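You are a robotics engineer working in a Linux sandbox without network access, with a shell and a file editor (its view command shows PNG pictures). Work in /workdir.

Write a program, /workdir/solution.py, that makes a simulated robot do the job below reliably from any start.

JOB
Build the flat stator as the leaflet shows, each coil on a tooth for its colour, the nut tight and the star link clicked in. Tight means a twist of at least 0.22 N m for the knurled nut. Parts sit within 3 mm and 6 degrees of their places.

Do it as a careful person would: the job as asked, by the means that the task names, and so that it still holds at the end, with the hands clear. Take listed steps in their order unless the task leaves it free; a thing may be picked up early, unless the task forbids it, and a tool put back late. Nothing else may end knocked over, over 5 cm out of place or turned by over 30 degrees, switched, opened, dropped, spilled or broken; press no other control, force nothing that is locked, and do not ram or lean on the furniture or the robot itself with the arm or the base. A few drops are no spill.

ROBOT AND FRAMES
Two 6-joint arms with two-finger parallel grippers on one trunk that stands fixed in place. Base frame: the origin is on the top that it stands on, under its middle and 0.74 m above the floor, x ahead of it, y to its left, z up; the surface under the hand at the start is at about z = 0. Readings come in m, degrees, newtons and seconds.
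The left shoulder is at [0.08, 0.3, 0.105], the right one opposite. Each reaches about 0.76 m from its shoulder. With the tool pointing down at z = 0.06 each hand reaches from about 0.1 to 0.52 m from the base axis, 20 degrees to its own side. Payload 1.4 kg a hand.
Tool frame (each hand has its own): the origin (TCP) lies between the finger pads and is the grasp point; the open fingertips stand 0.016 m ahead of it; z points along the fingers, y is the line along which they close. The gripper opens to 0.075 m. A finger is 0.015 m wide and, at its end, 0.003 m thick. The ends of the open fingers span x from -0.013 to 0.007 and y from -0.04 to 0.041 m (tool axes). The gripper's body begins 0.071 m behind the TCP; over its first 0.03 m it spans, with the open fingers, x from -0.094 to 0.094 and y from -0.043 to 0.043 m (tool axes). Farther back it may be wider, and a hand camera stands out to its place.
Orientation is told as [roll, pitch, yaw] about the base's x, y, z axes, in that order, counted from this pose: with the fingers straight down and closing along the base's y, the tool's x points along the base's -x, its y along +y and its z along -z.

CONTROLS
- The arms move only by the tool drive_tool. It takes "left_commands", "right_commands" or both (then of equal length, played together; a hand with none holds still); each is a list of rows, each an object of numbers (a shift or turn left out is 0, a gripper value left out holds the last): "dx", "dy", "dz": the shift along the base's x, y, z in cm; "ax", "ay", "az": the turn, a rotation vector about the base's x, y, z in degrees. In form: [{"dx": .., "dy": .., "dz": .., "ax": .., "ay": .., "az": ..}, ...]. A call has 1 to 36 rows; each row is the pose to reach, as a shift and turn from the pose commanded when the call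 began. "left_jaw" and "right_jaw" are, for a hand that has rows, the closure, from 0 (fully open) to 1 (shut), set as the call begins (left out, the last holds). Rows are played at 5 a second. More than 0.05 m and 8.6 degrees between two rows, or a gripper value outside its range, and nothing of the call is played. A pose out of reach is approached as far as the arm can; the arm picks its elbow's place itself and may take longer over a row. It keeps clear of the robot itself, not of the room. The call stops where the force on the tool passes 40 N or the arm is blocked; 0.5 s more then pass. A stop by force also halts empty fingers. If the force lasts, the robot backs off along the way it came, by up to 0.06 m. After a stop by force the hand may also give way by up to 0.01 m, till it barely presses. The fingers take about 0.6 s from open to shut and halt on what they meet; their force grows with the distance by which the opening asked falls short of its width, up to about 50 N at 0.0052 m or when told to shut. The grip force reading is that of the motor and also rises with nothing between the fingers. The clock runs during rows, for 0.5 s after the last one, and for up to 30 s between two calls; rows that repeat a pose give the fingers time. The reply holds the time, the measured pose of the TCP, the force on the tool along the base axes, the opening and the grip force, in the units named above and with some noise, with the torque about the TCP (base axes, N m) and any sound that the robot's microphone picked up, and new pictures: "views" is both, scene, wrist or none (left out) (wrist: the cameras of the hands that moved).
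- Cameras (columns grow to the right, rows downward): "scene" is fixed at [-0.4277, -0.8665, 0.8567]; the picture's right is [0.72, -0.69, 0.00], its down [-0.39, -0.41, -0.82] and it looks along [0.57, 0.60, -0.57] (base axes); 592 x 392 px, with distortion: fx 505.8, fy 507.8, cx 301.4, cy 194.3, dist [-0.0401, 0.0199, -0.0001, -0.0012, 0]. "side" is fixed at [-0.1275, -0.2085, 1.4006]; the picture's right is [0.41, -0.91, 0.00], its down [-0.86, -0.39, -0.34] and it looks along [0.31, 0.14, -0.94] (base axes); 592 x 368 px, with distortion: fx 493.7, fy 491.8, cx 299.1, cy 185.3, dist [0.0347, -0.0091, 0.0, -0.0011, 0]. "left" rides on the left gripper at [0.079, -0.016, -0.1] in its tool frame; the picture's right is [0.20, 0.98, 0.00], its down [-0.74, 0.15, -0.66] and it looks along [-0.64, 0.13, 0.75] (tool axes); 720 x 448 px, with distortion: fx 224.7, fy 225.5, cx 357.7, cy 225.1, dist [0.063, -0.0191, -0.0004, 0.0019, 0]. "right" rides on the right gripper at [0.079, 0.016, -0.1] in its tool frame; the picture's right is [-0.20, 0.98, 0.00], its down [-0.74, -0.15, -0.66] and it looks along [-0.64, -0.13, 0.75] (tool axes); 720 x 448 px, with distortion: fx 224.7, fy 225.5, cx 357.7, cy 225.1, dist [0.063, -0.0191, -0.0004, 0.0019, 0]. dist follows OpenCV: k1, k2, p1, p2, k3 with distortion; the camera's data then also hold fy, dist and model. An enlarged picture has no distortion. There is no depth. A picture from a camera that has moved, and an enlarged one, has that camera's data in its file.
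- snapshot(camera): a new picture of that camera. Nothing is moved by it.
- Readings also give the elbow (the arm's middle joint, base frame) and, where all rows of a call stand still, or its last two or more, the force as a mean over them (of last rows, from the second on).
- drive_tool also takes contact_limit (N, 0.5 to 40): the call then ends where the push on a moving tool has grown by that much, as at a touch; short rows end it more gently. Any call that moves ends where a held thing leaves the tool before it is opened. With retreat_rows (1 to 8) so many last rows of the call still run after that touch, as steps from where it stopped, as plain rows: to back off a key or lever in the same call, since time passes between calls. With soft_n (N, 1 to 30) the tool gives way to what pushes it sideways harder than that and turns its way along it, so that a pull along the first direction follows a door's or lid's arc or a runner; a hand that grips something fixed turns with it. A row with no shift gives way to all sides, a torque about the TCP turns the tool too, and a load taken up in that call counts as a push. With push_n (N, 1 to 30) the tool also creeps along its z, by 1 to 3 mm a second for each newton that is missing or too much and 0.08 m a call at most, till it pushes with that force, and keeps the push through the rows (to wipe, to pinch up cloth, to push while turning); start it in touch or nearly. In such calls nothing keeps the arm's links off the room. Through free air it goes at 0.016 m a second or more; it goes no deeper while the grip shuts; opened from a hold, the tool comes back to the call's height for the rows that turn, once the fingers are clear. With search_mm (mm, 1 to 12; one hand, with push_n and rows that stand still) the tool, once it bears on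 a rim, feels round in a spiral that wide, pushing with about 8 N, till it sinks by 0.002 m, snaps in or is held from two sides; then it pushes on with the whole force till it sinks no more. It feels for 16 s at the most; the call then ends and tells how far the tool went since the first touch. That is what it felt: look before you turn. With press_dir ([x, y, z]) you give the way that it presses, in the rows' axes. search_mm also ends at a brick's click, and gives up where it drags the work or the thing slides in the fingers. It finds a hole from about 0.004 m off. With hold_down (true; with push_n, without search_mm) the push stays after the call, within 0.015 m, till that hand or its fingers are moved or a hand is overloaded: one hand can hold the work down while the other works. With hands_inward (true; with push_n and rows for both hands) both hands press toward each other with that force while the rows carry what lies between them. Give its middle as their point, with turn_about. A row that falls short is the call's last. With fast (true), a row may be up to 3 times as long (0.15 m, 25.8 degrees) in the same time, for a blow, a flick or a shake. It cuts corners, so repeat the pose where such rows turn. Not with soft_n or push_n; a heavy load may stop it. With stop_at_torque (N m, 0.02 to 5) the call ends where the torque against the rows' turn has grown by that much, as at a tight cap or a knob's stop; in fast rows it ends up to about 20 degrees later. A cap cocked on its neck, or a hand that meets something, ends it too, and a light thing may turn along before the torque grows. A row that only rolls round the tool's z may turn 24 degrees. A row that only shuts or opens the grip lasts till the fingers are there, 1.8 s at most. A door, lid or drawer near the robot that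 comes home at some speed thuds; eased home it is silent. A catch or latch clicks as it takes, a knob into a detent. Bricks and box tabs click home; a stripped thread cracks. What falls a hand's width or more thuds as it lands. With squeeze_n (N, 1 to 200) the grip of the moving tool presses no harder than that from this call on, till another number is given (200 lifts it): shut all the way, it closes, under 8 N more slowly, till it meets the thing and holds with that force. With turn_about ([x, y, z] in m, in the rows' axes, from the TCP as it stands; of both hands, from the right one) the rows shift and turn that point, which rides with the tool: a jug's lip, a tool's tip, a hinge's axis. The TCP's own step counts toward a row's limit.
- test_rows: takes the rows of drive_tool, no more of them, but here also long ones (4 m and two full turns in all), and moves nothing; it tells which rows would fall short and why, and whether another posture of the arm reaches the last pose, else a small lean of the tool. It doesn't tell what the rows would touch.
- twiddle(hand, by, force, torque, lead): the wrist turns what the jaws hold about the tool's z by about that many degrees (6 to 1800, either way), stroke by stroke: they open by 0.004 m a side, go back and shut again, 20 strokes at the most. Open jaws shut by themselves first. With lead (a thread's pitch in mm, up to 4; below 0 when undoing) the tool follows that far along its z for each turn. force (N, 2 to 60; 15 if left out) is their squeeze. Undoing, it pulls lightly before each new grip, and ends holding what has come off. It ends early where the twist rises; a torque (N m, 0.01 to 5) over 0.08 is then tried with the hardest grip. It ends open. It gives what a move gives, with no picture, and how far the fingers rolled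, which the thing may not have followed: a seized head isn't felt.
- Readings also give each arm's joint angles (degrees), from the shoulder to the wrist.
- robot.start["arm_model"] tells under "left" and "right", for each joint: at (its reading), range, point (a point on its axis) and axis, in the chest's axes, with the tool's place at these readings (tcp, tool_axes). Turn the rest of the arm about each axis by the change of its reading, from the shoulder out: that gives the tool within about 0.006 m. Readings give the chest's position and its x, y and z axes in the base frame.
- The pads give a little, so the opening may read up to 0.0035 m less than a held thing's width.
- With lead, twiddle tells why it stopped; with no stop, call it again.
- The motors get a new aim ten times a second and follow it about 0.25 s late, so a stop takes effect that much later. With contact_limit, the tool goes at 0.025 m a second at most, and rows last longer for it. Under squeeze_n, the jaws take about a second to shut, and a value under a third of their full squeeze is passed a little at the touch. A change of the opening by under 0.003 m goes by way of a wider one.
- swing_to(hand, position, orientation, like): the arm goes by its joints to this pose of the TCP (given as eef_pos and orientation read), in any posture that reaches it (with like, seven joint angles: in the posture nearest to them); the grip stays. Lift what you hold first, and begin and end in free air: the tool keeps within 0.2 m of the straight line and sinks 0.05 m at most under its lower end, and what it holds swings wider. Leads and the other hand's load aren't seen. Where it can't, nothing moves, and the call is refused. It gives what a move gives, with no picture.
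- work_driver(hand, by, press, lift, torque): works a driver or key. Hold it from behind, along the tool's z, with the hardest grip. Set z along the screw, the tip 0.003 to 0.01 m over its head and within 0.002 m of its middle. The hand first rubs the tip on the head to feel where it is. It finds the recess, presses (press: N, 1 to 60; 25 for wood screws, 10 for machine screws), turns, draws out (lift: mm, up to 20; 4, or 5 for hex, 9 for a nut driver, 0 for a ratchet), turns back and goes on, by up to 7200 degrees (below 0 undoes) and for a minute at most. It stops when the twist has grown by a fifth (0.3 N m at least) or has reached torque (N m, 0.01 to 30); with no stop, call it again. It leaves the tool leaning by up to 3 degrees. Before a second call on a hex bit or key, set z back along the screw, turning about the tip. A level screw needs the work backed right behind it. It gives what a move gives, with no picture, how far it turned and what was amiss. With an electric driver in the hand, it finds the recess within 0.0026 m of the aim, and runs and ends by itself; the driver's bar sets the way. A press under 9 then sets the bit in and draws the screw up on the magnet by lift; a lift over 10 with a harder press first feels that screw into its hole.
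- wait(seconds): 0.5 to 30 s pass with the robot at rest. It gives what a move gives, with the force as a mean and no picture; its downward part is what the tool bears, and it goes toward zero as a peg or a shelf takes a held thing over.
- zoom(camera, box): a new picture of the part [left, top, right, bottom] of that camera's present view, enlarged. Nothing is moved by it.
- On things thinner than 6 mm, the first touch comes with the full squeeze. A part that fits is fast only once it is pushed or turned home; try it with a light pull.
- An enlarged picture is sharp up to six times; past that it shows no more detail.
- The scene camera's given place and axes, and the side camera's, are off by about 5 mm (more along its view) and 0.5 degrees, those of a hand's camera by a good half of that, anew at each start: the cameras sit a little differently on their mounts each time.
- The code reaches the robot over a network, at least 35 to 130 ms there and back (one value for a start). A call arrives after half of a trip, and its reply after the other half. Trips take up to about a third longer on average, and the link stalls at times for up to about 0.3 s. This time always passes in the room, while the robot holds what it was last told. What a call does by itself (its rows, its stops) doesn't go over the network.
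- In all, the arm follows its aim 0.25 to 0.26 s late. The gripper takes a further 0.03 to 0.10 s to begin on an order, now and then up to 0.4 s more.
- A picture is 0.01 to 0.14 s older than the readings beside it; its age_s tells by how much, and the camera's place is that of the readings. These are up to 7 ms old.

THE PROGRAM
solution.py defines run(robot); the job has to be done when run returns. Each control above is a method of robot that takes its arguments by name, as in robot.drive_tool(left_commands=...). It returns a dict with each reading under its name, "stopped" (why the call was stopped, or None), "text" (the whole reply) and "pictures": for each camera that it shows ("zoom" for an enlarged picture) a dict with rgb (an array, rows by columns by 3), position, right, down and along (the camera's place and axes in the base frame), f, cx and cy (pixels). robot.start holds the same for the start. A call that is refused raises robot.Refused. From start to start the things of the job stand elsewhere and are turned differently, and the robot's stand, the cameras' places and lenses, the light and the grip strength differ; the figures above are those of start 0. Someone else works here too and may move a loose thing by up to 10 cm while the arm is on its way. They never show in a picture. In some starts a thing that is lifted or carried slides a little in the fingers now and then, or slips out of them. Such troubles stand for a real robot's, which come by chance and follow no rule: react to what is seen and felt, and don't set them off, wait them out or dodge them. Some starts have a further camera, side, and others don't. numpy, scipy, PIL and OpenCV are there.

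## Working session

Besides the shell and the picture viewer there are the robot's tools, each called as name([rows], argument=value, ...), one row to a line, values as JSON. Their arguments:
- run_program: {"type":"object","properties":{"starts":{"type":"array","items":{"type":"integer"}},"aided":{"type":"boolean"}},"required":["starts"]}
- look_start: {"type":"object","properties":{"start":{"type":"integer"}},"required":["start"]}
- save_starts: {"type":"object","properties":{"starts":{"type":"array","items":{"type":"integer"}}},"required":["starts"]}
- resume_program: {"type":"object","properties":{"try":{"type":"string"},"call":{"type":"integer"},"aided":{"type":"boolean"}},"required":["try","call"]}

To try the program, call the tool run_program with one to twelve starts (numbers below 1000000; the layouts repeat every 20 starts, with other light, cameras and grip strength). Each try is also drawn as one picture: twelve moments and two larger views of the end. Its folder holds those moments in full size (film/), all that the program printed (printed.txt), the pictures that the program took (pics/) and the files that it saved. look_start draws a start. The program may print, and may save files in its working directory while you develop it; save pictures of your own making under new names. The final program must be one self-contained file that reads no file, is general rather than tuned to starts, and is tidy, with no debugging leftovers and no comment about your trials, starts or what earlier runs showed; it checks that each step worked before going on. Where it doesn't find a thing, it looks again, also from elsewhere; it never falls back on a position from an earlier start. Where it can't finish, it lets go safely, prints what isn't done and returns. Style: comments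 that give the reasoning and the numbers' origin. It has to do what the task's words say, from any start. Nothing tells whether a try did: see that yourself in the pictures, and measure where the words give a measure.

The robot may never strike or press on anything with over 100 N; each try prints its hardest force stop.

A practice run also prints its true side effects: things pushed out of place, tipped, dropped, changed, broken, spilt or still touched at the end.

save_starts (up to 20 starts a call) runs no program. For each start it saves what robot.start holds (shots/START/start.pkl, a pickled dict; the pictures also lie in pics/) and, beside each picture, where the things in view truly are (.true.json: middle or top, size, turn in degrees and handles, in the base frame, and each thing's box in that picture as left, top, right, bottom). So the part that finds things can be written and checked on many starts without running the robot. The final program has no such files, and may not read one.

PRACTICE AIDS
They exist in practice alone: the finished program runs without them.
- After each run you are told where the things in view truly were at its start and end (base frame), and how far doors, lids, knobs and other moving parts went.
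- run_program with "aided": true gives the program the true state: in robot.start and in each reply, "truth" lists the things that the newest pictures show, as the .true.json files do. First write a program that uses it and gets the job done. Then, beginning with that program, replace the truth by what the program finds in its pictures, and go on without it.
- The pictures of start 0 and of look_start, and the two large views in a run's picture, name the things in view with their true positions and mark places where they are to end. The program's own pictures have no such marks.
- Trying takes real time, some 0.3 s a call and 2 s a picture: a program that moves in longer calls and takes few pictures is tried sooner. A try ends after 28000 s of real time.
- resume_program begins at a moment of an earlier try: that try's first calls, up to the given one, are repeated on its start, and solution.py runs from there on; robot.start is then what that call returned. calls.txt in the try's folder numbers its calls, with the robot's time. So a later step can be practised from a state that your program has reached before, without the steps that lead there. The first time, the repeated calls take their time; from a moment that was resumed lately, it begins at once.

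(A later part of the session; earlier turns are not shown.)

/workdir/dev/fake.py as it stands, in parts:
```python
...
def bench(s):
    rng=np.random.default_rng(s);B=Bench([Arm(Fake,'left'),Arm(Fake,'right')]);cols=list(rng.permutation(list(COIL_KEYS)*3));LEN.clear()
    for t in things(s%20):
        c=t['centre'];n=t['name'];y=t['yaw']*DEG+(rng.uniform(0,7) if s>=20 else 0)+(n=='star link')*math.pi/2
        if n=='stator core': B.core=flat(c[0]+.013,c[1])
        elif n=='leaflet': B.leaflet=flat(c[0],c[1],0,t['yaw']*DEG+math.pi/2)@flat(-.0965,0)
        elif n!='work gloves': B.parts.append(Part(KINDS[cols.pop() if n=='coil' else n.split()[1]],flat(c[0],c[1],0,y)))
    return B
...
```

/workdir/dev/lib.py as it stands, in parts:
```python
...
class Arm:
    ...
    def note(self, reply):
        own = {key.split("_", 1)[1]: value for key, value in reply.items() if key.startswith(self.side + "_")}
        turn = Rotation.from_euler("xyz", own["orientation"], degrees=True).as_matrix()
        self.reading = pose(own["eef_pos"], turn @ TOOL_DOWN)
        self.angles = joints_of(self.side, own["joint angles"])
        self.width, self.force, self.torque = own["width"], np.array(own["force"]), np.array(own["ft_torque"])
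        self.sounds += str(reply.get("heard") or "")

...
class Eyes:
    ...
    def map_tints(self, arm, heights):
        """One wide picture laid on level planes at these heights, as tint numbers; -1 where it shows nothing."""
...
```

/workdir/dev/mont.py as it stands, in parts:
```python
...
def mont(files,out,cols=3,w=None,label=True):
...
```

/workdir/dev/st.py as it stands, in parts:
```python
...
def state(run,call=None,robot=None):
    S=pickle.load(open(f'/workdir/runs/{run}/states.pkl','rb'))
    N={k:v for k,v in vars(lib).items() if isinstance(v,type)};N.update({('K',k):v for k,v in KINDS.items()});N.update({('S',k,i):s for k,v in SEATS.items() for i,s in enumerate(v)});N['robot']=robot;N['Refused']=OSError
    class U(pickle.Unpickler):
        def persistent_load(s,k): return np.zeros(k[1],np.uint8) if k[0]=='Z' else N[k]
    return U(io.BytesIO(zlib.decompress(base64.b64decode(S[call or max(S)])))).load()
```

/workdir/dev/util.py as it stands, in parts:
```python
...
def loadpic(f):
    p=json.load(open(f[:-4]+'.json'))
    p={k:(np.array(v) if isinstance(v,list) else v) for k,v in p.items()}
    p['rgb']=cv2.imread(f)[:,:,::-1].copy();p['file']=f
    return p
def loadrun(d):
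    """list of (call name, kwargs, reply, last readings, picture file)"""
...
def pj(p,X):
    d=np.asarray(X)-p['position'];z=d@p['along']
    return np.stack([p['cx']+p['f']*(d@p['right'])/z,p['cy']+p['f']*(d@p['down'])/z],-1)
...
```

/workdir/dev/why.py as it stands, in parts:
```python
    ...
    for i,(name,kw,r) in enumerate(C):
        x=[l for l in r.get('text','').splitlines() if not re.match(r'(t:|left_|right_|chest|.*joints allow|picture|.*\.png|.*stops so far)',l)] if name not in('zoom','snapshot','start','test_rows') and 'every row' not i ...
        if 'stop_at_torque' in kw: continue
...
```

```bash
cd /workdir && cat src/j_work.py src/k_nut.py src/l_job.py
```

```text
# ---------------------------------------------------------------- handling

SQUEEZE = 30        # N
TOUCH = 18          # N; the joints' friction alone shows as up to 15 N
Seat = collections.namedtuple("Seat", "pose entry")     # in the core's frame; how high over it the part first engages


def make_seats():
    """Where the leaflet puts things: red on the tooth by the socket, then yellow and blue anticlockwise."""
    seats = {colour: [Seat(flat(0, 0, 0, tooth_angle(tooth)) @ flat(0.05, 0, 0.014), 0.0233) for tooth in range(i, 9, 3)]
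             for i, colour in enumerate(("red", "yellow", "blue"))}
    seats["disc"] = [Seat(flat(0, 0, 0.034, yaw * DEG), 0.0245) for yaw in range(0, 360, 20)]
    seats["nut"] = [Seat(flat(0, 0, 0.049, yaw * DEG), 0.0095) for yaw in range(0, 360, 20)]
    seats["link"] = [Seat(flat(-0.0911, 0, 0.0206), 0.0067)]
    return seats


SEATS = make_seats()


class Handler:
    """Picks parts up and puts them down, guided by what the hand's camera sees."""

    def __init__(self, bench, eyes):
        self.bench, self.eyes = bench, eyes

    def approach(self, part, arm, grip):
        """Bring the open hand over a part. False if there is no way there and down that the robot allows."""
        def allowed(stops):
            down = arm.posture(part.pose @ grip.tool)
            return down is not None and arm.may_pass(stops + [down])

        self.bench.park(self.bench.other(arm))
        if abs(arm.width - grip.width - JAW_PLAY) > 0.0015:
            arm.jaws(grip.width + JAW_PLAY)
        above = arm.posture(hovering(part.pose, grip))
        stops = None if above is None else self.bench.route(arm, above)
        if stops is None or not allowed(stops):
            return False
        arm.travel(stops)
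        doubt = spread(7, 4, 1.5, 6) if tilt_of(part.pose) == 0 else spread(7, 7, 5, 5)
        for _ in range(3):
            seen = self.eyes.see_part(arm, part, part.pose, doubt)
            if seen is None:
                self.bench.lose(part)
                raise Setback(f"the {part.kind.name} is not where it was")
            trace("pick", part.kind.name, arm.side, grip.pitch, grip.cost, mmdeg(gap(part.pose, seen)))
            part.pose = level(self.turned_like(part, seen, part.pose))
            miss = gap(arm.tool, hovering(part.pose, grip))
            if norm(miss[:2]) < 0.0025 and norm(miss[3:]) < 3 * DEG:
                break
            arm.glide(hovering(part.pose, grip))
            doubt = np.minimum(doubt, spread(2, 3, 3, 3))
        return allowed([arm.joints])

    def pick(self, part, arm, grip):
        if not arm.glide(part.pose @ grip.tool, contact_limit=TOUCH):
            raise Setback(f"the fingers can't get down to the {part.kind.name}")
        trace(" down", mmdeg(gap(part.pose @ grip.tool, arm.tool)), arm.force)
        arm.jaws(0, squeeze_n=SQUEEZE)
        trace(" shut", arm.width / MM, arm.force)
        if abs(arm.width - grip.width + 0.001) > 0.003:
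            raise Setback(f"the fingers missed the {part.kind.name}")
        arm.load, arm.held = part, grip.held
        if not arm.rise(LIFT, contact_limit=TOUCH):
            self.let_go(arm)
            raise Setback(f"the {part.kind.name} is caught on something")
        if grip.square:
            self.see_load(arm)
        trace(" held", arm.width / MM, mmdeg(gap(grip.held, arm.held)))

    @staticmethod
    def turned_like(part, frame, model):
        """A round part has no turn of its own, so it is given the one that suits."""
        return frame @ flat(0, 0, 0, yaw_of(inv(frame) @ model)) if part.kind.round else frame

    def see_load(self, arm):
        """Measure how the part sits in the fingers; it may have slid."""
        part, guess = arm.load, arm.tool @ arm.held
        for doubt in (spread(1.6, 1.6, 4, 4), spread(5, 5, 12, 6)):
            seen = self.eyes.see_part(arm, part, guess, doubt)
            if seen is not None:
                if norm(gap(guess, seen)[:3]) > 0.0025: trace(" SLID", mmdeg(gap(arm.held, inv(arm.tool) @ seen)))
                arm.held = inv(arm.tool) @ self.turned_like(part, seen, guess)
                return
        raise Setback(f"the {part.kind.name} has slipped")

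    def see_core(self, arm):
        for doubt in (spread(3, 3, 0.5, 0.5), spread(7, 7, 1.5, 1.5)):
            core = self.eyes.see_core(arm, doubt)
            if core is not None:
                return core
        raise Setback("the core can't be made out")

    def off_seat(self, arm, seat):
        """The seat as the arm sees it now, and how the held part lies from it."""
        core = self.see_core(arm)
        self.see_load(arm)
        held = arm.tool @ arm.held
        goal = self.turned_like(arm.load, core @ seat.pose, held)
        return goal, own_gap(goal, held)

    def line_up(self, arm, seat, height):
        """Bring the held part to this height over its seat, and return the seat's pose.

        Each move ends some 0.7 mm off at random, so small errors are only partly made good.
        """
        for attempt in range(14):
            goal, off = self.off_seat(arm, seat)
            trace(" line", mmdeg(off), arm.force)
            if (norm(off[:2]) < 0.0008 + 0.0001 * attempt and abs(off[2] - height) < 0.002
                    and norm(off[3:]) < 1.5 * DEG):
                return goal
            tool = raised(goal, height) @ inv(arm.held)
            miss = gap(arm.tool, tool)
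            arm.glide(tool if norm(miss[:3]) > 0.004 else moved(arm.aim, 0.6 * miss), 0.004, contact_limit=TOUCH)
        raise Setback(f"the {arm.load.kind.name} won't line up")

    def let_go(self, arm, play=0.006):
        arm.load.pose = arm.tool @ arm.held
        arm.jaws(arm.width + play)
        arm.load = None

    def set_down(self, arm, spot):
        part = arm.load
        self.bench.reach(arm, raised(spot, LIFT) @ inv(arm.held))
        with contextlib.suppress(Setback):
            self.see_load(arm)
        arm.glide(raised(spot, 0.005) @ inv(arm.held), contact_limit=TOUCH)
        arm.glide(raised(spot, -0.002) @ inv(arm.held), 0.002, contact_limit=TOUCH)
        trace(" set", tilt_of(spot) / DEG, mmdeg(gap(spot, arm.tool @ arm.held)), arm.force)
        self.let_go(arm, JAW_PLAY)
        if tilt_of(spot) > 15 * DEG:        # it leans on a finger, and sinks flat as that is drawn back
            arm.glide(arm.aim @ flat(0, 0, -0.025))
        if tilt_of(spot) < 50 * DEG:
            part.pose = flat(*part.pose[:2, 3], 0, yaw_of(part.pose))
        self.draw_up(arm)

    def enter(self, arm, seat):
        """Start the held part 7 mm on to its seat. If it catches on the edge, it is lifted and aimed anew."""
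        self.bench.reach(arm, raised(self.bench.core @ seat.pose, seat.entry + 0.012) @ inv(arm.held))
        for _ in range(6):
            goal = self.line_up(arm, seat, seat.entry + 0.003)
            self.lower(arm, goal, seat.entry - 0.007)
            trace(" enter", mmdeg(own_gap(goal, arm.tool @ arm.held)), arm.force)
            if gap(goal, arm.tool @ arm.held)[2] < seat.entry - 0.0035:
                return goal
            arm.rise(0.011)
        raise Setback(f"the {arm.load.kind.name} won't go on")

    @staticmethod
    def lower(arm, goal, height, pace=0.0015, **options):
        """Aim the held part at this height over a pose. For each millimetre that it stays short, it is pushed with 3 N."""
        arm.rise(height - gap(goal, arm.aim @ arm.held)[2], pace, **options)

    def slip_on(self, arm, seat):
        part, goal = arm.load, self.enter(arm, seat)
        self.lower(arm, goal, -0.0015, 0.004, contact_limit=TOUCH)
        trace(" home", mmdeg(own_gap(goal, arm.tool @ arm.held)), arm.force)
        self.let_go(arm)
        arm.rise(0.036, 0.006)
        goal = self.see_core(arm) @ seat.pose
        seen = self.eyes.see_part(arm, part, goal, spread(0.5, 2, 2, 2))
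        off = None if seen is None else own_gap(goal, seen)
        trace(" seated", None if off is None else mmdeg(off))
        # Nothing can lie below its seat, so a reading of too low is not held against it.
        if off is None or norm(off[:2]) > 0.0025 or off[2] > 0.0025 or norm(off[3:5]) > 5 * DEG:
            raise Setback(f"the {part.kind.name} does not sit")
        self.eyes.calibrate()
        self.bench.build_in(part, seat)

    def click_in(self, arm, seat):
        """Push with 15 N. It is in if it was heard to click, or else if it holds against a pull."""
        arm.sounds = ""
        part, goal = arm.load, self.enter(arm, seat)
        self.lower(arm, goal, -0.006)
        trace(" push", mmdeg(own_gap(goal, arm.tool @ arm.held)), arm.force, arm.sounds)
        if "snap" not in arm.sounds and "click" not in arm.sounds:
            if arm.rise(0.018, 0.002, contact_limit=TOUCH + 8):
                raise Setback(f"the {part.kind.name} did not click in")
            self.lower(arm, goal, -0.006)
        arm.glide(raised(arm.tool, -0.001))
        self.let_go(arm)
        self.bench.build_in(part, seat)
        self.draw_up(arm)

    def draw_up(self, arm):
        """Straight up, till the hand and its load are over anything that may lie there."""
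        safe = CORE.stud_top * MM + 0.004 if self.bench.on_core(arm.tool[:3, 3]) else LIFT + 0.004
        short = safe - carry(arm.tool, arm.balls()[:, :3])[:, 2].min()
        if short > 0.004 and arm.posture(raised(arm.aim, short)) is not None:
            arm.rise(short, contact_limit=TOUCH)

    def free_hand(self, arm):
        """After a setback: draw up from wherever the hand is, and put down what it still holds."""
        if arm.dropped is not None:
            self.bench.lose(arm.dropped)
            arm.dropped = None
        if arm.load is None and arm.shut:
            arm.jaws(arm.width + 0.008)
        self.draw_up(arm)
        if arm.load is not None:
            self.set_down(arm, self.bench.resting_place(arm))


# ----------------------------------------------------------------- the nut

THREAD = 0.00175        # the stud is an M12
TIGHT = 0.42            # N m beyond the wrist's friction; about twice what is asked, as the reading is rough
NUT_SEAT, NUT_GRIP = SEATS["nut"][0], KINDS["nut"].seat_grips[0]


class NutTurner:
    """Runs the nut down stroke by stroke.

    The wrist's last joint lies 44 mm beside the fingers, so a plain roll would
    wobble with that joint's offset. These strokes go round the stud as it is seen.
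    """

    def __init__(self, bench, eyes, handler):
        self.bench, self.eyes, self.handler = bench, eyes, handler
        self.nut = None

    def stroke(self, arm, height=NUT_SEAT.entry, through=None):
        """The yaws between which this arm can turn the nut farthest, clockwise; if given, by way of one yaw."""
        centre, space = (self.bench.core @ NUT_SEAT.pose)[:3, 3] + UP * height, self.bench.space(arm, self.nut, parked=True)
        outward, hand = centre - ARM_FOOT[arm.side], hand_balls(arm.side, round((NUT_GRIP.width + JAW_PLAY) / MM))

        def clear(yaw):
            joints = arm.posture(flat(*centre, yaw) @ NUT_GRIP.tool, 2 * DEG)
            return joints is not None and space.clearance(joints, hand) > 0

        yaws = math.atan2(outward[1], outward[0]) - np.radians(np.arange(-115, 116, 5))
        runs = [list(run) for free, run in itertools.groupby(yaws, clear) if free]
        best = max(runs, key=lambda run: (through is not None and run[-1] < through < run[0], len(run)), default=[0.0])
        return best[0], best[-1]

    def able_arms(self):
        lengths = {arm: np.subtract(*self.stroke(arm)) for arm in self.bench.arms}
        return [arm for arm in lengths if lengths[arm] >= 0.7 * max(lengths.values())]

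    @staticmethod
    def yaw_near(arm, stroke):
        middle = np.mean(stroke)
        return middle + wrap(yaw_of(arm.tool @ NUT_GRIP.held) - middle)

    @staticmethod
    def turn(arm, centre, angle, pace=8, lead=THREAD, **options):
        """Clockwise round an upright axis as far as the arm can, `pace` degrees a row, going down with the thread."""
        axis, start = flat(*centre), arm.aim
        angles = np.linspace(0, angle, int(abs(angle) / (pace * DEG)) + 2)[1:]
        path = [axis @ flat(0, 0, -lead * a / (2 * math.pi), -a) @ inv(axis) @ start for a in angles]
        return arm.follow(list(itertools.takewhile(lambda tool: arm.posture(tool) is not None, path)), **options)

    def start(self, arm):
        """Set the held nut on the stud, and turn it into the thread under a light push before letting go."""
        handler, stroke = self.handler, self.stroke(arm)
        arm.held = handler.turned_like(arm.load, arm.held, NUT_GRIP.held)
        above = raised(flat(*(self.bench.core @ NUT_SEAT.pose)[:3, 3], stroke[0]), NUT_SEAT.entry + 0.012)
        self.bench.reach(arm, above @ inv(arm.held))
        goal = handler.line_up(arm, NUT_SEAT, NUT_SEAT.entry + 0.003)
        handler.lower(arm, goal, NUT_SEAT.entry - 0.0025)
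        if not self.turn(arm, goal[:3, 3], self.yaw_near(arm, stroke) - stroke[1], stop_at_torque=0.3):
            self.turn(arm, goal[:3, 3], self.yaw_near(arm, stroke) - stroke[0])
            raise Setback("the nut jams at the start of the thread")
        _, off = handler.off_seat(arm, NUT_SEAT)
        trace(" started", mmdeg(off), arm.force)
        if norm(off[:2]) > 0.002 or off[2] > NUT_SEAT.entry + 0.001:
            raise Setback("the nut has missed the thread")
        self.nut = arm.load
        handler.let_go(arm, JAW_PLAY)
        self.nut.seat = NUT_SEAT._replace(pose=raised(NUT_SEAT.pose, off[2]))

    def on_stud(self):
        """A nut that has slipped out over the stud is already where it begins."""
        for part in self.bench.parts:
            off = own_gap(self.bench.core @ NUT_SEAT.pose, part.pose)
            if part.kind is KINDS["nut"] and norm(off[:2]) < 0.005 and tilt_of(part.pose) < 8 * DEG:
                self.nut, part.seat = part, NUT_SEAT._replace(pose=raised(NUT_SEAT.pose, NUT_SEAT.entry))
        return self.nut is not None

    def see_nut(self, arm):
        """The middle of the nut's underside, and how far it still has to go."""
        nut, core = self.nut, self.handler.see_core(arm)
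        seen = self.eyes.see_part(arm, nut, core @ nut.seat.pose, spread(0.6, 3, 1, 1))
        if seen is None:
            raise Setback("the nut can't be made out")
        nut.seat = nut.seat._replace(pose=flat(0, 0, (inv(core) @ seen)[2, 3]))
        nut.pose = core @ nut.seat.pose
        return nut.pose[:3, 3], nut.seat.pose[2, 3] - NUT_SEAT.pose[2, 3]

    def tighten(self):
        arm = min(self.able_arms(), key=lambda arm: norm(gap(arm.tool, self.nut.pose)[:3]))
        stroke, centre = self.stroke(arm), self.nut.pose[:3, 3]
        if norm((arm.tool @ NUT_GRIP.held)[:3, 3] - centre) > 0.01:
            arm.jaws(NUT_GRIP.width + JAW_PLAY)
            self.bench.reach(arm, raised(flat(*centre, stroke[0]), 0.016) @ NUT_GRIP.tool)
            centre, _ = self.see_nut(arm)
            arm.glide(flat(*centre, stroke[0]) @ NUT_GRIP.tool, contact_limit=TOUCH)
        idle = 0
        for _ in range(int(9 * 2 * math.pi / max(stroke[0] - stroke[1], 1.0))):     # it needs a good five turns
            self.turn(arm, centre, self.yaw_near(arm, stroke) - stroke[0], lead=0)
            friction = abs(arm.torque[2])
            centre, left = self.see_nut(arm)
            arm.glide(flat(*centre, stroke[0]) @ NUT_GRIP.tool)
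            # Within its last turn it is gripped hard and turned slowly, since a stop takes effect 0.25 s late.
            nearly = left < THREAD
            arm.jaws(0, squeeze_n=200 if nearly else 20)
            free = self.turn(arm, centre, stroke[0] - stroke[1], 3 if nearly else 8, stop_at_torque=0.2)
            trace(" stroke", left / MM, free, (stroke[0] - self.yaw_near(arm, stroke)) / DEG, friction, arm.torque[2], arm.width / MM)
            tight = not free and left < 0.003 and self.pull_tight(arm, centre, friction)
            arm.jaws(NUT_GRIP.width + JAW_PLAY)
            idle += free and left < -0.001
            if tight or idle == 3:
                break
            stroke = self.stroke(arm, left, np.mean(stroke))
        self.turn(arm, centre, self.yaw_near(arm, stroke) - stroke[0], lead=0)      # the wrist can rise best from here
        arm.rise(0.025)
        if idle == 3:       # Collar up, it lies lower than it should and spins there.
            self.nut.pose = self.nut.pose @ pose(UP * NUT.height * MM, TOOL_DOWN)
            self.nut.seat, self.nut = None, None
            raise Setback("the nut is upside down")
        if not tight:
            raise Setback("the nut won't come tight")

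    def pull_tight(self, arm, centre, friction):
        """The wrist winds up by 0.15 N m a degree, so the twist is raised in steps of one degree."""
        arm.jaws(0, squeeze_n=200)
        for _ in range(15):
            if arm.room(arm.joints) < 3 * DEG:
                break
            self.turn(arm, centre, 1 * DEG)
            trace("  twist", arm.torque[2], mmdeg(gap(arm.tool, arm.aim))[5])
            if arm.torque[2] > TIGHT + friction:
                return True
        return False


# ------------------------------------------------------------------ the job

class Job:
    def __init__(self, robot):
        self.setbacks = (Setback, robot.Refused)
        self.bench = Bench([Arm(robot, "left"), Arm(robot, "right")])
        self.eyes = Eyes(robot, self.bench)
        self.survey, self.handler = Survey(self.bench, self.eyes), Handler(self.bench, self.eyes)
        self.turner = NutTurner(self.bench, self.eyes, self.handler)

    def recover(self):
        for arm in self.bench.arms:
            self.handler.free_hand(arm)
        while self.bench.missing:
            self.survey.search(self.bench.missing.pop())

    def persist(self, step):
        """Do a step; after a setback, put things straight and begin it anew."""
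        for attempt in range(8):
            try:
                if attempt and self.bench.core is not None:
                    self.recover()
                step()
                return True
            except self.setbacks as setback:
                trace("SETBACK", setback)
                print(f"Setback: {setback}.")
        return False

    def fetch(self, name, arms):
        """Take up a part of this kind in a grip that suits a free seat, if need be by setting it down in between."""
        bench, kind = self.bench, KINDS[name]
        if kind in bench.lacking():
            self.survey.sweep(lambda: kind not in bench.lacking())
        seats = [seat for seat in SEATS[name] if all(part.seat is not seat for part in bench.parts)]
        for _ in range(5):
            loose = [part for part in bench.parts if part.kind is kind and not part.seat]
            in_the_way = [part for part in loose if bench.on_core(part.pose[:3, 3])]
            move, part = self.approach(in_the_way or loose, seats, arms)
            part.tried.append(move)
            self.handler.pick(part, move.arm, move.grip)
            part.barred.clear()
            if move.seat:
                return move
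            self.handler.set_down(move.arm, move.spot)
            part.tried.pop()
        raise Setback(f"no grip on the {kind.name} suits its place")

    def approach(self, parts, seats, arms):
        """Take a hand to the part that is easiest to bring to one of the seats."""
        moves = {part: self.bench.plan(part, seats, arms) for part in parts}
        while any(moves.values()):
            part = min(filter(moves.get, parts), key=lambda part: moves[part].cost)
            if self.handler.approach(part, moves[part].arm, moves[part].grip):
                return moves[part], part
            trace("NOTE barred", part.pose[:2, 3] / MM, moves[part].arm.side, moves[part].cost)
            part.barred.append(moves[part])
            moves[part] = self.bench.plan(part, seats, arms)
        raise Setback("the next part is out of sight or out of reach")

    def build_in(self, name):
        if name == "nut":
            if not self.turner.on_stud():
                self.turner.start(self.fetch(name, self.turner.able_arms()).arm)
            self.turner.tighten()
            return
        move = self.fetch(name, self.bench.arms)
        if name == "link":
            self.handler.click_in(move.arm, move.seat)
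        else:
            self.handler.slip_on(move.arm, move.seat)

    def look_round(self):
        self.survey.find_core()
        self.survey.sweep(lambda: not self.bench.lacking() and self.bench.leaflet is not None)

    def steps(self):
        yield "finding the parts", self.look_round
        for name in ORDER:
            yield "the " + KINDS[name].name, functools.partial(self.build_in, name)

    def hands_away(self):
        for arm in self.bench.arms:
            self.handler.free_hand(arm)
        for arm in self.bench.arms:
            self.bench.park(arm)


def run(robot):
    job = Job(robot)
    steps = list(job.steps())
    while steps and job.persist(steps[0][1]):
        steps.pop(0)
        trace_state(job)
    if job.bench.core is not None:
        job.persist(job.hands_away)
    print("Not done: " + ", ".join(name for name, _ in steps) + "." if steps else "The stator is built.")
```

```bash
cd /workdir/dev && ./mk.sh && sed -i "s/(t:|left_|right_|chest|/(t:|head|left_|right_|chest|/" why.py && cat devlib.py && cat mkres.sh && cat ../exp/res2.py && cat ../exp/res.py && cat st.py && cat fake.py && cat t3.py && cat util.py
```

```text
import pickle as _pk, time as _tm
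np.set_printoptions(precision=1,suppress=True,linewidth=200)
_L=None
class _Log:
    def __init__(s,robot):
        s._r=robot; s.start=robot.start; s.Refused=robot.Refused; s.calls=[('start',{},s._strip(robot.start))]; s.fits=[]; s.lines=[]; s.states={}
    def _strip(s,r):
        o=dict(r); o['pictures']={c:{k:v for k,v in p.items() if k!='rgb'} for c,p in r.get('pictures',{}).items()}; return o
    def __getattr__(s,name):
        def f(**kw):
            try: r=getattr(s._r,name)(**kw)
            except s.Refused as e:
                s.calls.append((name,kw,{'refused':str(e)})); trace('REFUSED',e); raise
            s.calls.append((name,kw,s._strip(r))); return r
        return f
def _fmt(v):
    if isinstance(v,(float,np.floating)): return f'{v:.2f}'
    if isinstance(v,list): return ' '.join(map(_fmt,v))
    return str(v)
def mmdeg(g): return np.asarray(g)/np.repeat([MM,DEG],3)
def trace(*a):
    if _L: _L.lines.append(f'{len(_L.calls)-1} '+' '.join(map(_fmt,a)))
def trace_fit(shape,fit,blockers):
    if _L: _L.fits.append((len(_L.calls)-1,next((k for k,v in KINDS.items() if v.shape is shape),'core' if shape.lumps else 'finger'),fit.pose.copy(),fit.share,fit.found,[b.astype(np.float32) for b in blockers]))
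_main=run
def run(robot):
    global _L
    _L=_Log(robot);t=_tm.time();c=_tm.process_time()
    try: _main(_L)
    finally:
        _pk.dump(_L.calls,open('log.pkl','wb'));_pk.dump(_L.fits,open('fits.pkl','wb'));open('trace.txt','w').write('\n'.join(_L.lines)+'\n')
        print(f'calls {len(_L.calls)} wall {_tm.time()-t:.0f} cpu {_tm.process_time()-c:.0f}')
import io as _io, base64 as _b64, zlib as _z
def _named():
    d={k:v for k,v in globals().items() if isinstance(v,type) and v.__module__==__name__}
    d.update({('K',k):v for k,v in KINDS.items()});d.update({('S',k,i):s for k,v in SEATS.items() for i,s in enumerate(v)});d['robot']=_L;d['Refused']=_L.Refused
    return d
def trace_state(job):
    N={id(v):k for k,v in _named().items()}
    class P(_pk.Pickler):
        def persistent_id(s,o):
            if isinstance(o,np.ndarray) and o.dtype==np.uint8 and o.ndim==3: return ('Z',o.shape)
            return N.get(id(o))
    f=_io.BytesIO();P(f).dump(job);_L.states[len(_L.calls)-1]=_b64.b64encode(_z.compress(f.getvalue()));_pk.dump(_L.states,open('states.pkl','wb'));trace('STATE')
    if len(_L.states)==1:
        B=job.bench;_pk.dump(dict(core=B.core,leaflet=B.leaflet,parts=[(p.kind.name,p.pose) for p in B.parts]),open('found.pkl','wb'))
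def load_state(b):
    N=_named()
    class U(_pk.Unpickler):
        def persistent_load(s,k): return np.zeros(k[1],np.uint8) if k[0]=='Z' else N[k]
    return U(_io.BytesIO(_z.decompress(_b64.b64decode(b)))).load()
#!/bin/bash
# mkres.sh RUN CALL exp/file.py : build for resume_program; the experiment calls load_state(STATE)
cd /workdir; python3 -c "
import pickle;print('STATE=',pickle.load(open('runs/$1/states.pkl','rb'))[$2])" > /tmp/state.py; dev/mk.sh /tmp/state.py $3

def run(robot):
    job=load_state(STATE);B=job.bench
    for a in B.arms:
        a.command=np.array(CMD[a.side]);a.note(robot.wait(seconds=.5))
    a=next(a for a in B.arms if a.side==SIDE);p=next(p for p in B.parts if p.kind is KINDS[KIND] and not p.seat)
    p.pose=flat(*a.tool[:3,3]);B.lose(p)
    print(job.persist(functools.partial(job.build_in,KIND)));trace_state(job)
    job.persist(job.hands_away)

def run(robot):
    job=load_state(STATE);n=sum(bool(p.seat) for p in job.bench.parts)
    for name,step in list(job.steps())[1+n:1+n+COUNT]:
        if not job.persist(step): print('Not done',name);break
        trace_state(job)
    job.persist(job.hands_away)
COUNT=1
from util import *;import lib;from lib import *;import io,zlib,base64
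def state(run,call=None,robot=None):
    S=pickle.load(open(f'/workdir/runs/{run}/states.pkl','rb'))
    N={k:v for k,v in vars(lib).items() if isinstance(v,type)};N.update({('K',k):v for k,v in KINDS.items()});N.update({('S',k,i):s for k,v in SEATS.items() for i,s in enumerate(v)});N['robot']=robot;N['Refused']=OSError
    class U(pickle.Unpickler):
        def persistent_load(s,k): return np.zeros(k[1],np.uint8) if k[0]=='Z' else N[k]
    return U(io.BytesIO(zlib.decompress(base64.b64decode(S[call or max(S)])))).load()
from util import *;from lib import *;from layouts import things
import time
class Fake:
    start=pickle.load(open('../shots/0/start.pkl','rb'))
def put(arm,q): arm.angles=q;arm.reading=forward(arm.side,q)
LEN=[]
def trav(s,stops): LEN.append(len(stops));put(s,stops[-1])
Arm.travel=trav
def bench(s):
    rng=np.random.default_rng(s);B=Bench([Arm(Fake,'left'),Arm(Fake,'right')]);cols=list(rng.permutation(list(COIL_KEYS)*3));LEN.clear()
    for t in things(s%20):
        c=t['centre'];n=t['name'];y=t['yaw']*DEG+(rng.uniform(0,7) if s>=20 else 0)+(n=='star link')*math.pi/2
        if n=='stator core': B.core=flat(c[0]+.013,c[1])
        elif n=='leaflet': B.leaflet=flat(c[0],c[1],0,t['yaw']*DEG+math.pi/2)@flat(-.0965,0)
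        elif n!='work gloves': B.parts.append(Part(KINDS[cols.pop() if n=='coil' else n.split()[1]],flat(c[0],c[1],0,y)))
    return B
def say(m): return '--' if m is None else (m.arm.side[0].upper() if m.seat else m.arm.side[0]+'>')+(f'({m.grip.pitch},{m.grip.width*1000:.0f})' if abs(m.grip.pitch)>20 or not m.grip.square else '')+(f't{tilt_of(m.spot)/DEG:.0f}:' if m.spot is not None and tilt_of(m.spot)>.01 else '')+f'{m.cost:.0f}'
def do(B,p,m):
    a=m.arm;F=B.core@m.seat.pose if m.seat else m.spot;r=''
    try:
        a.width=m.grip.width+.012;B.reach(a,hovering(p.pose,m.grip));a.width=m.grip.width;a.load=p;a.held=m.grip.held
        B.reach(a,raised(F@inv(a.held),m.seat.entry+.012 if m.seat else LIFT))
    except Setback as e: r=f' FAIL {e} {p.pose[:2,3]} {a.load is not None}'
    p.pose=flat(*F[:3,3],yaw_of(F)) if m.seat else flat(*F[:2,3],0,yaw_of(F)) if tilt_of(F)<50*DEG else F;a.load=None;return say(m)+r
from st import *
import fits
for s in sys.argv[2:]:
  for d in glob.glob('/workdir/runs/'+s):
    J=state(d[14:]);o=[];k=KINDS[sys.argv[1]]
    for f in [f for f in fits.load(d) if f['kind']==sys.argv[1] and f['pose'][2,3]>.19 and f['share']>.6][:4]:
        a=next(a for a in J.bench.arms if a.side==f['side']);a.note(f['last']);pic=Picture(loadpic(f['file']),J.eyes.gains[a])
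        r=Eyes.match_fallen(a,pic,k,carry(a.camera@f['pose'],[.002,.002,k.height/2]),f['bl'])
        o.append(f"{f['i']}:{tilt_of(r.pose)/DEG:.0f}/{r.share:.2f}/{r.found}/z{carry(r.pose,k.corners)[:,2].min()*1e3:.0f}")
    print(d[14:],*o)
import json,glob,pickle,cv2,numpy as np,os,sys
from mont import mont
np.set_printoptions(precision=2,suppress=True,linewidth=170)
def loadpic(f):
    p=json.load(open(f[:-4]+'.json'))
    p={k:(np.array(v) if isinstance(v,list) else v) for k,v in p.items()}
    p['rgb']=cv2.imread(f)[:,:,::-1].copy();p['file']=f
    return p
def loadrun(d):
    """list of (call name, kwargs, reply, last readings, picture file)"""
    C=pickle.load(open(d+'/log.pkl','rb'));F=sorted([f for f in glob.glob(d+'/pics/*.png') if not os.path.basename(f).startswith('000_')],key=lambda f:int(os.path.basename(f).split('_')[0]))
    out=[];last=C[0][2];k=max(0,len(F)-sum(len(r.get('pictures',{})) for _,_,r in C[1:]))
    for n,kw,r in C[1:]:
        if 'right_eef_pos' in r: last=r
        f=None
        if r.get('pictures'): f=F[k];k+=len(r['pictures'])
        out.append((n,kw,r,last,f))
    return out
def pj(p,X):
    d=np.asarray(X)-p['position'];z=d@p['along']
    return np.stack([p['cx']+p['f']*(d@p['right'])/z,p['cy']+p['f']*(d@p['down'])/z],-1)
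def rect(p,O,U,V,ur,vr,s,grid=10,gain=1.6):
    """picture laid on the plane O+uU+vV; ranges in mm, s px per mm, v upward"""
    u=np.arange(ur[0],ur[1],1/s);v=np.arange(vr[1],vr[0],-1/s);uu,vv=np.meshgrid(u,v)
    m=pj(p,np.array(O)+uu[...,None]*1e-3*np.array(U)+vv[...,None]*1e-3*np.array(V)).astype(np.float32)
    im=np.clip(cv2.remap(p['rgb'][:,:,::-1],m[...,0]-.5,m[...,1]-.5,cv2.INTER_CUBIC)*float(gain),0,255).astype(np.uint8);o=im.copy()
    for a in range(-1000,1000,grid):
        x=int(round((a-ur[0])*s));y=int(round((vr[1]-a)*s))
        cv2.line(o,(x,0),(x,5000),(255,255,0),1);cv2.line(o,(0,y),(5000,y),(255,255,0),1)
    im=cv2.addWeighted(im,.8,o,.2,0)
    for a in range(-1000,1000,grid*2):
        x=int(round((a-ur[0])*s));y=int(round((vr[1]-a)*s))
        cv2.putText(im,str(a),(x-8,12),0,.4,(255,255,255));cv2.putText(im,str(a),(0,y+4),0,.4,(255,255,255))
    return im
def draw(pic,items,scale=1,gain=1.3,im=None):
    import lib
    if im is None: im=cv2.resize(np.clip(pic.rgb[:,:,::-1]*gain,0,255).astype(np.uint8),None,fx=scale,fy=scale,interpolation=cv2.INTER_CUBIC)
    for shape,frame,bl in items:
        rows=shape.rows[lib.edges_in_view(pic,shape,frame,bl)]
        if not len(rows): continue
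        px,n,_=lib.edge_geometry(pic,rows,frame);o,s=lib.nearest_edges(pic,px,n,rows[:,12:],2)
        for p,a,b in zip(px,o,s):
            cv2.circle(im,tuple(int(v) for v in np.round(((p+.5)*scale-.5)*16)),14,(0,255,0) if b>0 and abs(a)<1 else (255,0,255),-1,cv2.LINE_AA,4)
    return im
def cam_nom(side):
    import lib
    s=1 if side=='right' else -1
    r=np.array([-0.2028*s,0.9792,0]);a=np.array([-0.6432,-0.1332*s,0.754]);a/=lib.norm(a);r-=a*(a@r);r/=lib.norm(r)
    return lib.pose((0.0785,0.0163*s,-0.1005),np.array([r,np.cross(a,r),a]).T)
def readpose(L,s):
    import lib
    return lib.pose(L[s+'_eef_pos'],lib.Rotation.from_euler('xyz',L[s+'_orientation'],degrees=True).as_matrix()@lib.TOOL_DOWN)
def commands(R):
    import lib
    cmd={};out=[]
    for n,kw,r,last,f in R:
        if n=='swing_to': cmd[kw['hand']]=readpose({'a_eef_pos':kw['position'],'a_orientation':kw['orientation']},'a')
        if n=='drive_tool':
            for s in cmd:
                if s+'_commands' in kw:
                    w=kw[s+'_commands'][-1];cmd[s]=lib.moved(cmd[s],np.array([w.get(k,0) for k in ('dx','dy','dz','ax','ay','az')])*[.01,.01,.01,lib.DEG,lib.DEG,lib.DEG])
        out.append(dict(cmd))
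    return out
def plot(panels,out,cols=3,w=420,h=220):
    ims=[]
    for title,series in panels:
        im=np.full((h,w,3),255,np.uint8);X=np.concatenate([s[0] for s in series]);Y=np.concatenate([s[1] for s in series])
        x0,x1,y0,y1=X.min(),X.max()+1e-9,Y.min(),Y.max()+1e-9
        for k,s in enumerate(series):
            col=[(200,0,0),(0,0,220),(0,150,0),(0,140,220),(160,0,160),(0,0,0)][k%6]
            P=np.c_[40+(np.array(s[0])-x0)/(x1-x0)*(w-50),h-20-(np.array(s[1])-y0)/(y1-y0)*(h-40)].astype(int)
            for p in P: cv2.circle(im,tuple(int(v) for v in p),2,col,-1)
            if len(s)>2: cv2.polylines(im,[P.astype(np.int32)],False,col,1)
        for t,p in ((title,(60,12)),(f'{y1:.2f}',(0,24)),(f'{y0:.2f}',(0,h-20)),(f'{x0:.2f}',(35,h-4)),(f'{x1:.2f}',(w-50,h-4))): cv2.putText(im,t,p,0,.4,(0,0,0))
        ims.append(im)
    mont(ims,out,cols)
def track(d):
    """(call number, side, kwargs, command, reply) of each drive"""
    import lib
    d=glob.glob('/workdir/runs/'+d)[0];C=pickle.load(open(d+'/log.pkl','rb'));cmd={s:readpose(C[0][2],s) for s in('left','right')};out=[]
    for i,(n,kw,r) in enumerate(C):
        for s in cmd:
            if n=='drive_tool' and s+'_commands' in kw and 'refused' not in r:
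                w=kw[s+'_commands'][-1];cmd[s]=lib.moved(cmd[s],np.array([w.get(k,0) for k in ('dx','dy','dz','ax','ay','az')])*[.01,.01,.01,lib.DEG,lib.DEG,lib.DEG])
                out.append((i,s,kw,cmd[s],r))
                if r['stopped']: cmd[s]=readpose(r,s)
    return out
```

```bash
cd /workdir/dev && cat ../exp/e12.py && cat plan2.py && cat mf.py && cat fits.py && cat ed.py && ls ../runs | tail -22 && df -h /workdir | tail -1
```

```text
_travel=Arm.travel;_build=Job.build_in;_D={'armed':False}
def _drop_travel(s,stops):
    if s.load is None or not _D['armed']: return _travel(s,stops)
    _D['armed']=False;way=[];stops=[inverse(s.side,s.aim),*stops[1:]]
    for leg in zip(stops, stops[1:]): way += joint_steps(s.side, leg, 0.03, 8 * DEG)[1:] + [leg[1]]
    O=[forward(s.side,j-s.offsets) for j in way];k=int(_D['rng'].integers(0,len(O)-1)) if _D['rng'].uniform()<.75 else len(O)-1
    if k: s.play(O[:k])
    part=s.load;s.load=None;s.play(O[k:k+3],s.width+.008);s.jaws(0);s.dropped=part;part.pose=s.tool@s.held
    trace('NOTE test drop',part.kind.name,s.tool[:3,3]/MM)
    raise Setback('test drop '+part.kind.name)
def _b(s,name):
    _D.setdefault('rng',np.random.default_rng(int(abs(s.bench.core[0,3])*1e7)))
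    if _D.get('n')!=(n:=sum(bool(p.seat) for p in s.bench.parts)):
        _D['n']=n;_D['armed']=_D['rng'].uniform()<(.15 if name in COIL_KEYS else .75)
    return _build(s,name)
Arm.travel=_drop_travel;Job.build_in=_b
from fake import *
rng=np.random.default_rng(5);n=0;bad=[];hard=[];t=time.time()
while n<1000:
    s=int(rng.integers(20));B=bench(s);i=int(rng.integers(12));p=B.parts[i];a=rng.uniform(0,7);d=rng.uniform(.04,.1)
    p.pose=flat(d*math.cos(a),d*math.sin(a))@p.pose
    free=B.space(B.arms[0],p,floor=-1).distances(p.pose[None,:3,3]+UP*.003)[0]-p.kind.radius
    if free<.005 or p.pose[0,3]<-.04 or p.pose[1,3]<B.core[1,3]-.58: continue
    n+=1;r=min(norm(p.pose[:2,3]-f[:2]) for f in ARM_FOOT.values())
    if .16<r<.47 and .13<p.pose[0,3]<B.core[0,3]+.08: continue
    k=next(k for k in KINDS if KINDS[k] is p.kind);m=B.plan(p,SEATS[k],B.arms)
    if m is None or m.cost>18: print(n,s,i,k,(p.pose[:2,3]*1000).round(),round(yaw_of(p.pose)/DEG),'r',round(r*1000),'free',round(free*1000),say(m),flush=True)
print('done',time.time()-t)
"""mf.py RUN:call,call ... : fits from several tries"""
from fits import *
ims=[]
for x in sys.argv[1:]:
    d,I=x.split(':');F=load(glob.glob('/workdir/runs/'+d)[0])
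    for i in map(int,I.split(',')):
        G=[f for f in F if f['i']==i]
        if not G: print('no fit',d,i);continue
        im=draw(lib.Picture(loadpic(G[0]['file'])),[(f['shape'],f['pose'],f['bl']) for f in G])
        cv2.putText(im,f"{d[-3:]} {i} "+' '.join(f"{f['kind']} {f['share']:.2f}/{f['found']}" for f in G),(5,26),0,.9,(255,255,255),2);ims.append(im)
mont(ims,'/workdir/dev/m.png',min(len(ims),3),480)
"""fits.py RUN [list | call numbers...] : draw the fits of a try"""
from util import *;import lib
CORE=lib.core_shape()
def load(d):
    R=loadrun(d);F=pickle.load(open(d+'/fits.pkl','rb'));out=[]
    for i,sv,P,share,found,bl in F:
        j=i
        while R[j-1][4] is None: j-=1
        
        if not isinstance(sv,str): S=lib.Shape(1);vars(S).update(sv);sv=kind(S)
        S=CORE if sv=='core' else lib.fingertip_shape(.075) if sv=='finger' else lib.KINDS[sv].shape;out.append(dict(i=i,shape=S,pose=P,share=share,found=found,bl=bl,file=R[j-1][4],side=R[j-1][1]['camera'],last=R[j-1][3],kind=sv))
    return out
def kind(S):
    n=set(S.names)
    if 'rim' in n: return 'core'
    if 'finger' in n: return 'finger'
    if 'flange' in n: return min(lib.COIL_KEYS,key=lambda c:lib.norm(S.rows[0,12:15]-lib.COIL_KEYS[c][:3]))
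    return 'disc' if 'hub' in n else 'link' if 'stripe' in n else 'nut'
if __name__=='__main__':
    F=load(glob.glob('/workdir/runs/'+sys.argv[1])[0])
    if len(sys.argv)==2: print(' '.join(f"{f['i']}:{f['kind'][:3]}{f['share']:.2f}/{f['found']}" for f in F))
    else:
        ims=[]
        for i in map(int,sys.argv[2:]):
            G=[f for f in F if f['i']==i];im=draw(lib.Picture(loadpic(G[0]['file'])),[(f['shape'],f['pose'],f['bl']) for f in G])
            cv2.putText(im,f"{i} "+' '.join(f"{f['kind']} {f['share']:.2f}" for f in G),(5,22),0,.8,(255,255,255),2);ims.append(im)
        n=len(ims);mont(ims,'/workdir/dev/m.png',2 if n in(2,4) else min(n,3),720 if n<3 else 600 if n==4 else 480)
def sub(f,a,b,n=1):
    f='/workdir/src/'+f;s=open(f).read(); assert a in s,(f,a); open(f,'w').write(s.replace(a,b,n))
022_start106
022_start109
022_start110
022_start111
022_start112
022_start113
022_start117
023_start112
024_start110
025_start111
026_start120
026_start121
026_start123
026_start124
026_start125
026_start127
026_start128
026_start132
026_start134
026_start135
026_start138
026_start139
/dev/vda        252G  6.3G   75G   8% /
```

```bash
cd /workdir/dev && for s in 134 138; do tail -n 22 ../runs/026_start$s/trace.txt | cut -c1-120 | head -12; done; cat > t4.py <<'E'
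from st import *
ims=[]
for run,c0 in (('026_start134',407),('026_start138',375)):
    d='/workdir/runs/'+run;J=state(run);R=loadrun(d);n=0
    for i,(name,kw,r,last,f) in enumerate(R,1):
        if i>c0 and name=='snapshot' and n<3:
            n+=1
            a=next(a for a in J.bench.arms if a.side==kw['camera']);a.note(last)
            class Rb:
                def snapshot(s,camera): return {'pictures':{camera:loadpic(f)}}
            J.eyes.robot=Rb()
            num,=J.eyes.map_tints(a,[J.eyes.MAP_HEIGHT])
            pal=np.array([[0,90,0],[128,128,128],[0,0,255],[0,255,255],[255,0,0],[0,255,0],[255,255,255],[0,150,200],[0,70,150],[0,0,0]],np.uint8)
            cx,cy=((J.bench.core[:2,3]-J.eyes.MAP[0,0,:2])/.002).astype(int)
            ims.append(cv2.resize(pal[num][cy-80:cy+80,cx-80:cx+80],(448,448),interpolation=0))
            p=loadpic(f);u,v=pj(p,J.bench.core[:3,3]).astype(int)
            ims.append(cv2.resize(cv2.getRectSubPix(cv2.imread(f),(200,200),(int(u),int(v))),(448,448)))
mont(ims,'m.png',6,260)
E
python3 t4.py
```

```text
382  line [ 2.2 -1.4 34.  -0.2  0.2 -0.3] [-4.5  3.8 -2.2]
385  line [ 1.5 -0.9 25.1  0.  -0.4 -0.2] [-5.3  5.1 -2.2]
388  line [ 0.4 -0.8 25.7  0.  -0.4  0.1] [ 3.5 -4.1  0.5]
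389  enter [-0.  -0.6 16.9  0.2 -0.4  0.2] [ 0.9 -1.4  0.8]
390  home [ 0.  -1.   0.   0.2 -0.5  0.3] [ 2.3 -3.4  6.1]
394  seated [-0.5 -0.4  0.9 -0.2  0.2  0. ]
394 cal 21 0.90 [361.9 -98.9] [ 0.1  1.  -0.4  2.3 -1.8 -0.5] [ 0.7 -0.1  0.7  0.9  1.7  0.8]
394 STATE
397 pick clamp disc left -15 0.56 [-3.4 -2.2 -0.6  0.5 -0.1 -0.1]
399 pick clamp disc left -15 0.56 [-0.1 -0.5  0.4  0.4 -0.1 -0. ]
401  down [ 1.2  0.9  0.2  0.4  0.2 -0.1] [0.1 0.5 1.2]
402  shut 26.60 [-0.7  0.1  2.1]
349  line [-1.2  1.1 22.3  0.8  0.2  0.2] [ 5.3 -5.7  0.8]
352  line [-0.2  0.9 23.2  0.6  0.1  0.2] [ 0.2 -0.5 -2.4]
355  line [-0.5  0.9 24.6  0.2 -0.1  0. ] [ 5.3 -5.4  1.1]
356  enter [ 0.1  0.8 14.4  0.3  0.  -0. ] [ 4.  -3.9  1.2]
357  home [ 0.3  1.1 -0.3  0.1  0.  -0. ] [ 3.9 -5.   4.4]
361  seated [ 0.5 -0.3 -0.7  0.5 -0.   0. ]
361 cal 19 0.90 [369.1 -99.3] [ 0.9  1.1 -0.5  1.5  0.5  1.3] [ 0.3  0.   0.4 -0.7  0.1 -1.4]
361 STATE
365 pick clamp disc right 0 0.00 [-3.7 -0.6  6.3  0.7 -0.2 -0.5]
367 pick clamp disc right 0 0.00 [-1.4  0.5  0.6  0.8 -0.1 -0. ]
369  down [-0.  -1.2  1.6  0.1 -0.1 -0. ] [0.3 1.6 1.4]
370  shut 26.40 [1.  2.9 2.7]
```

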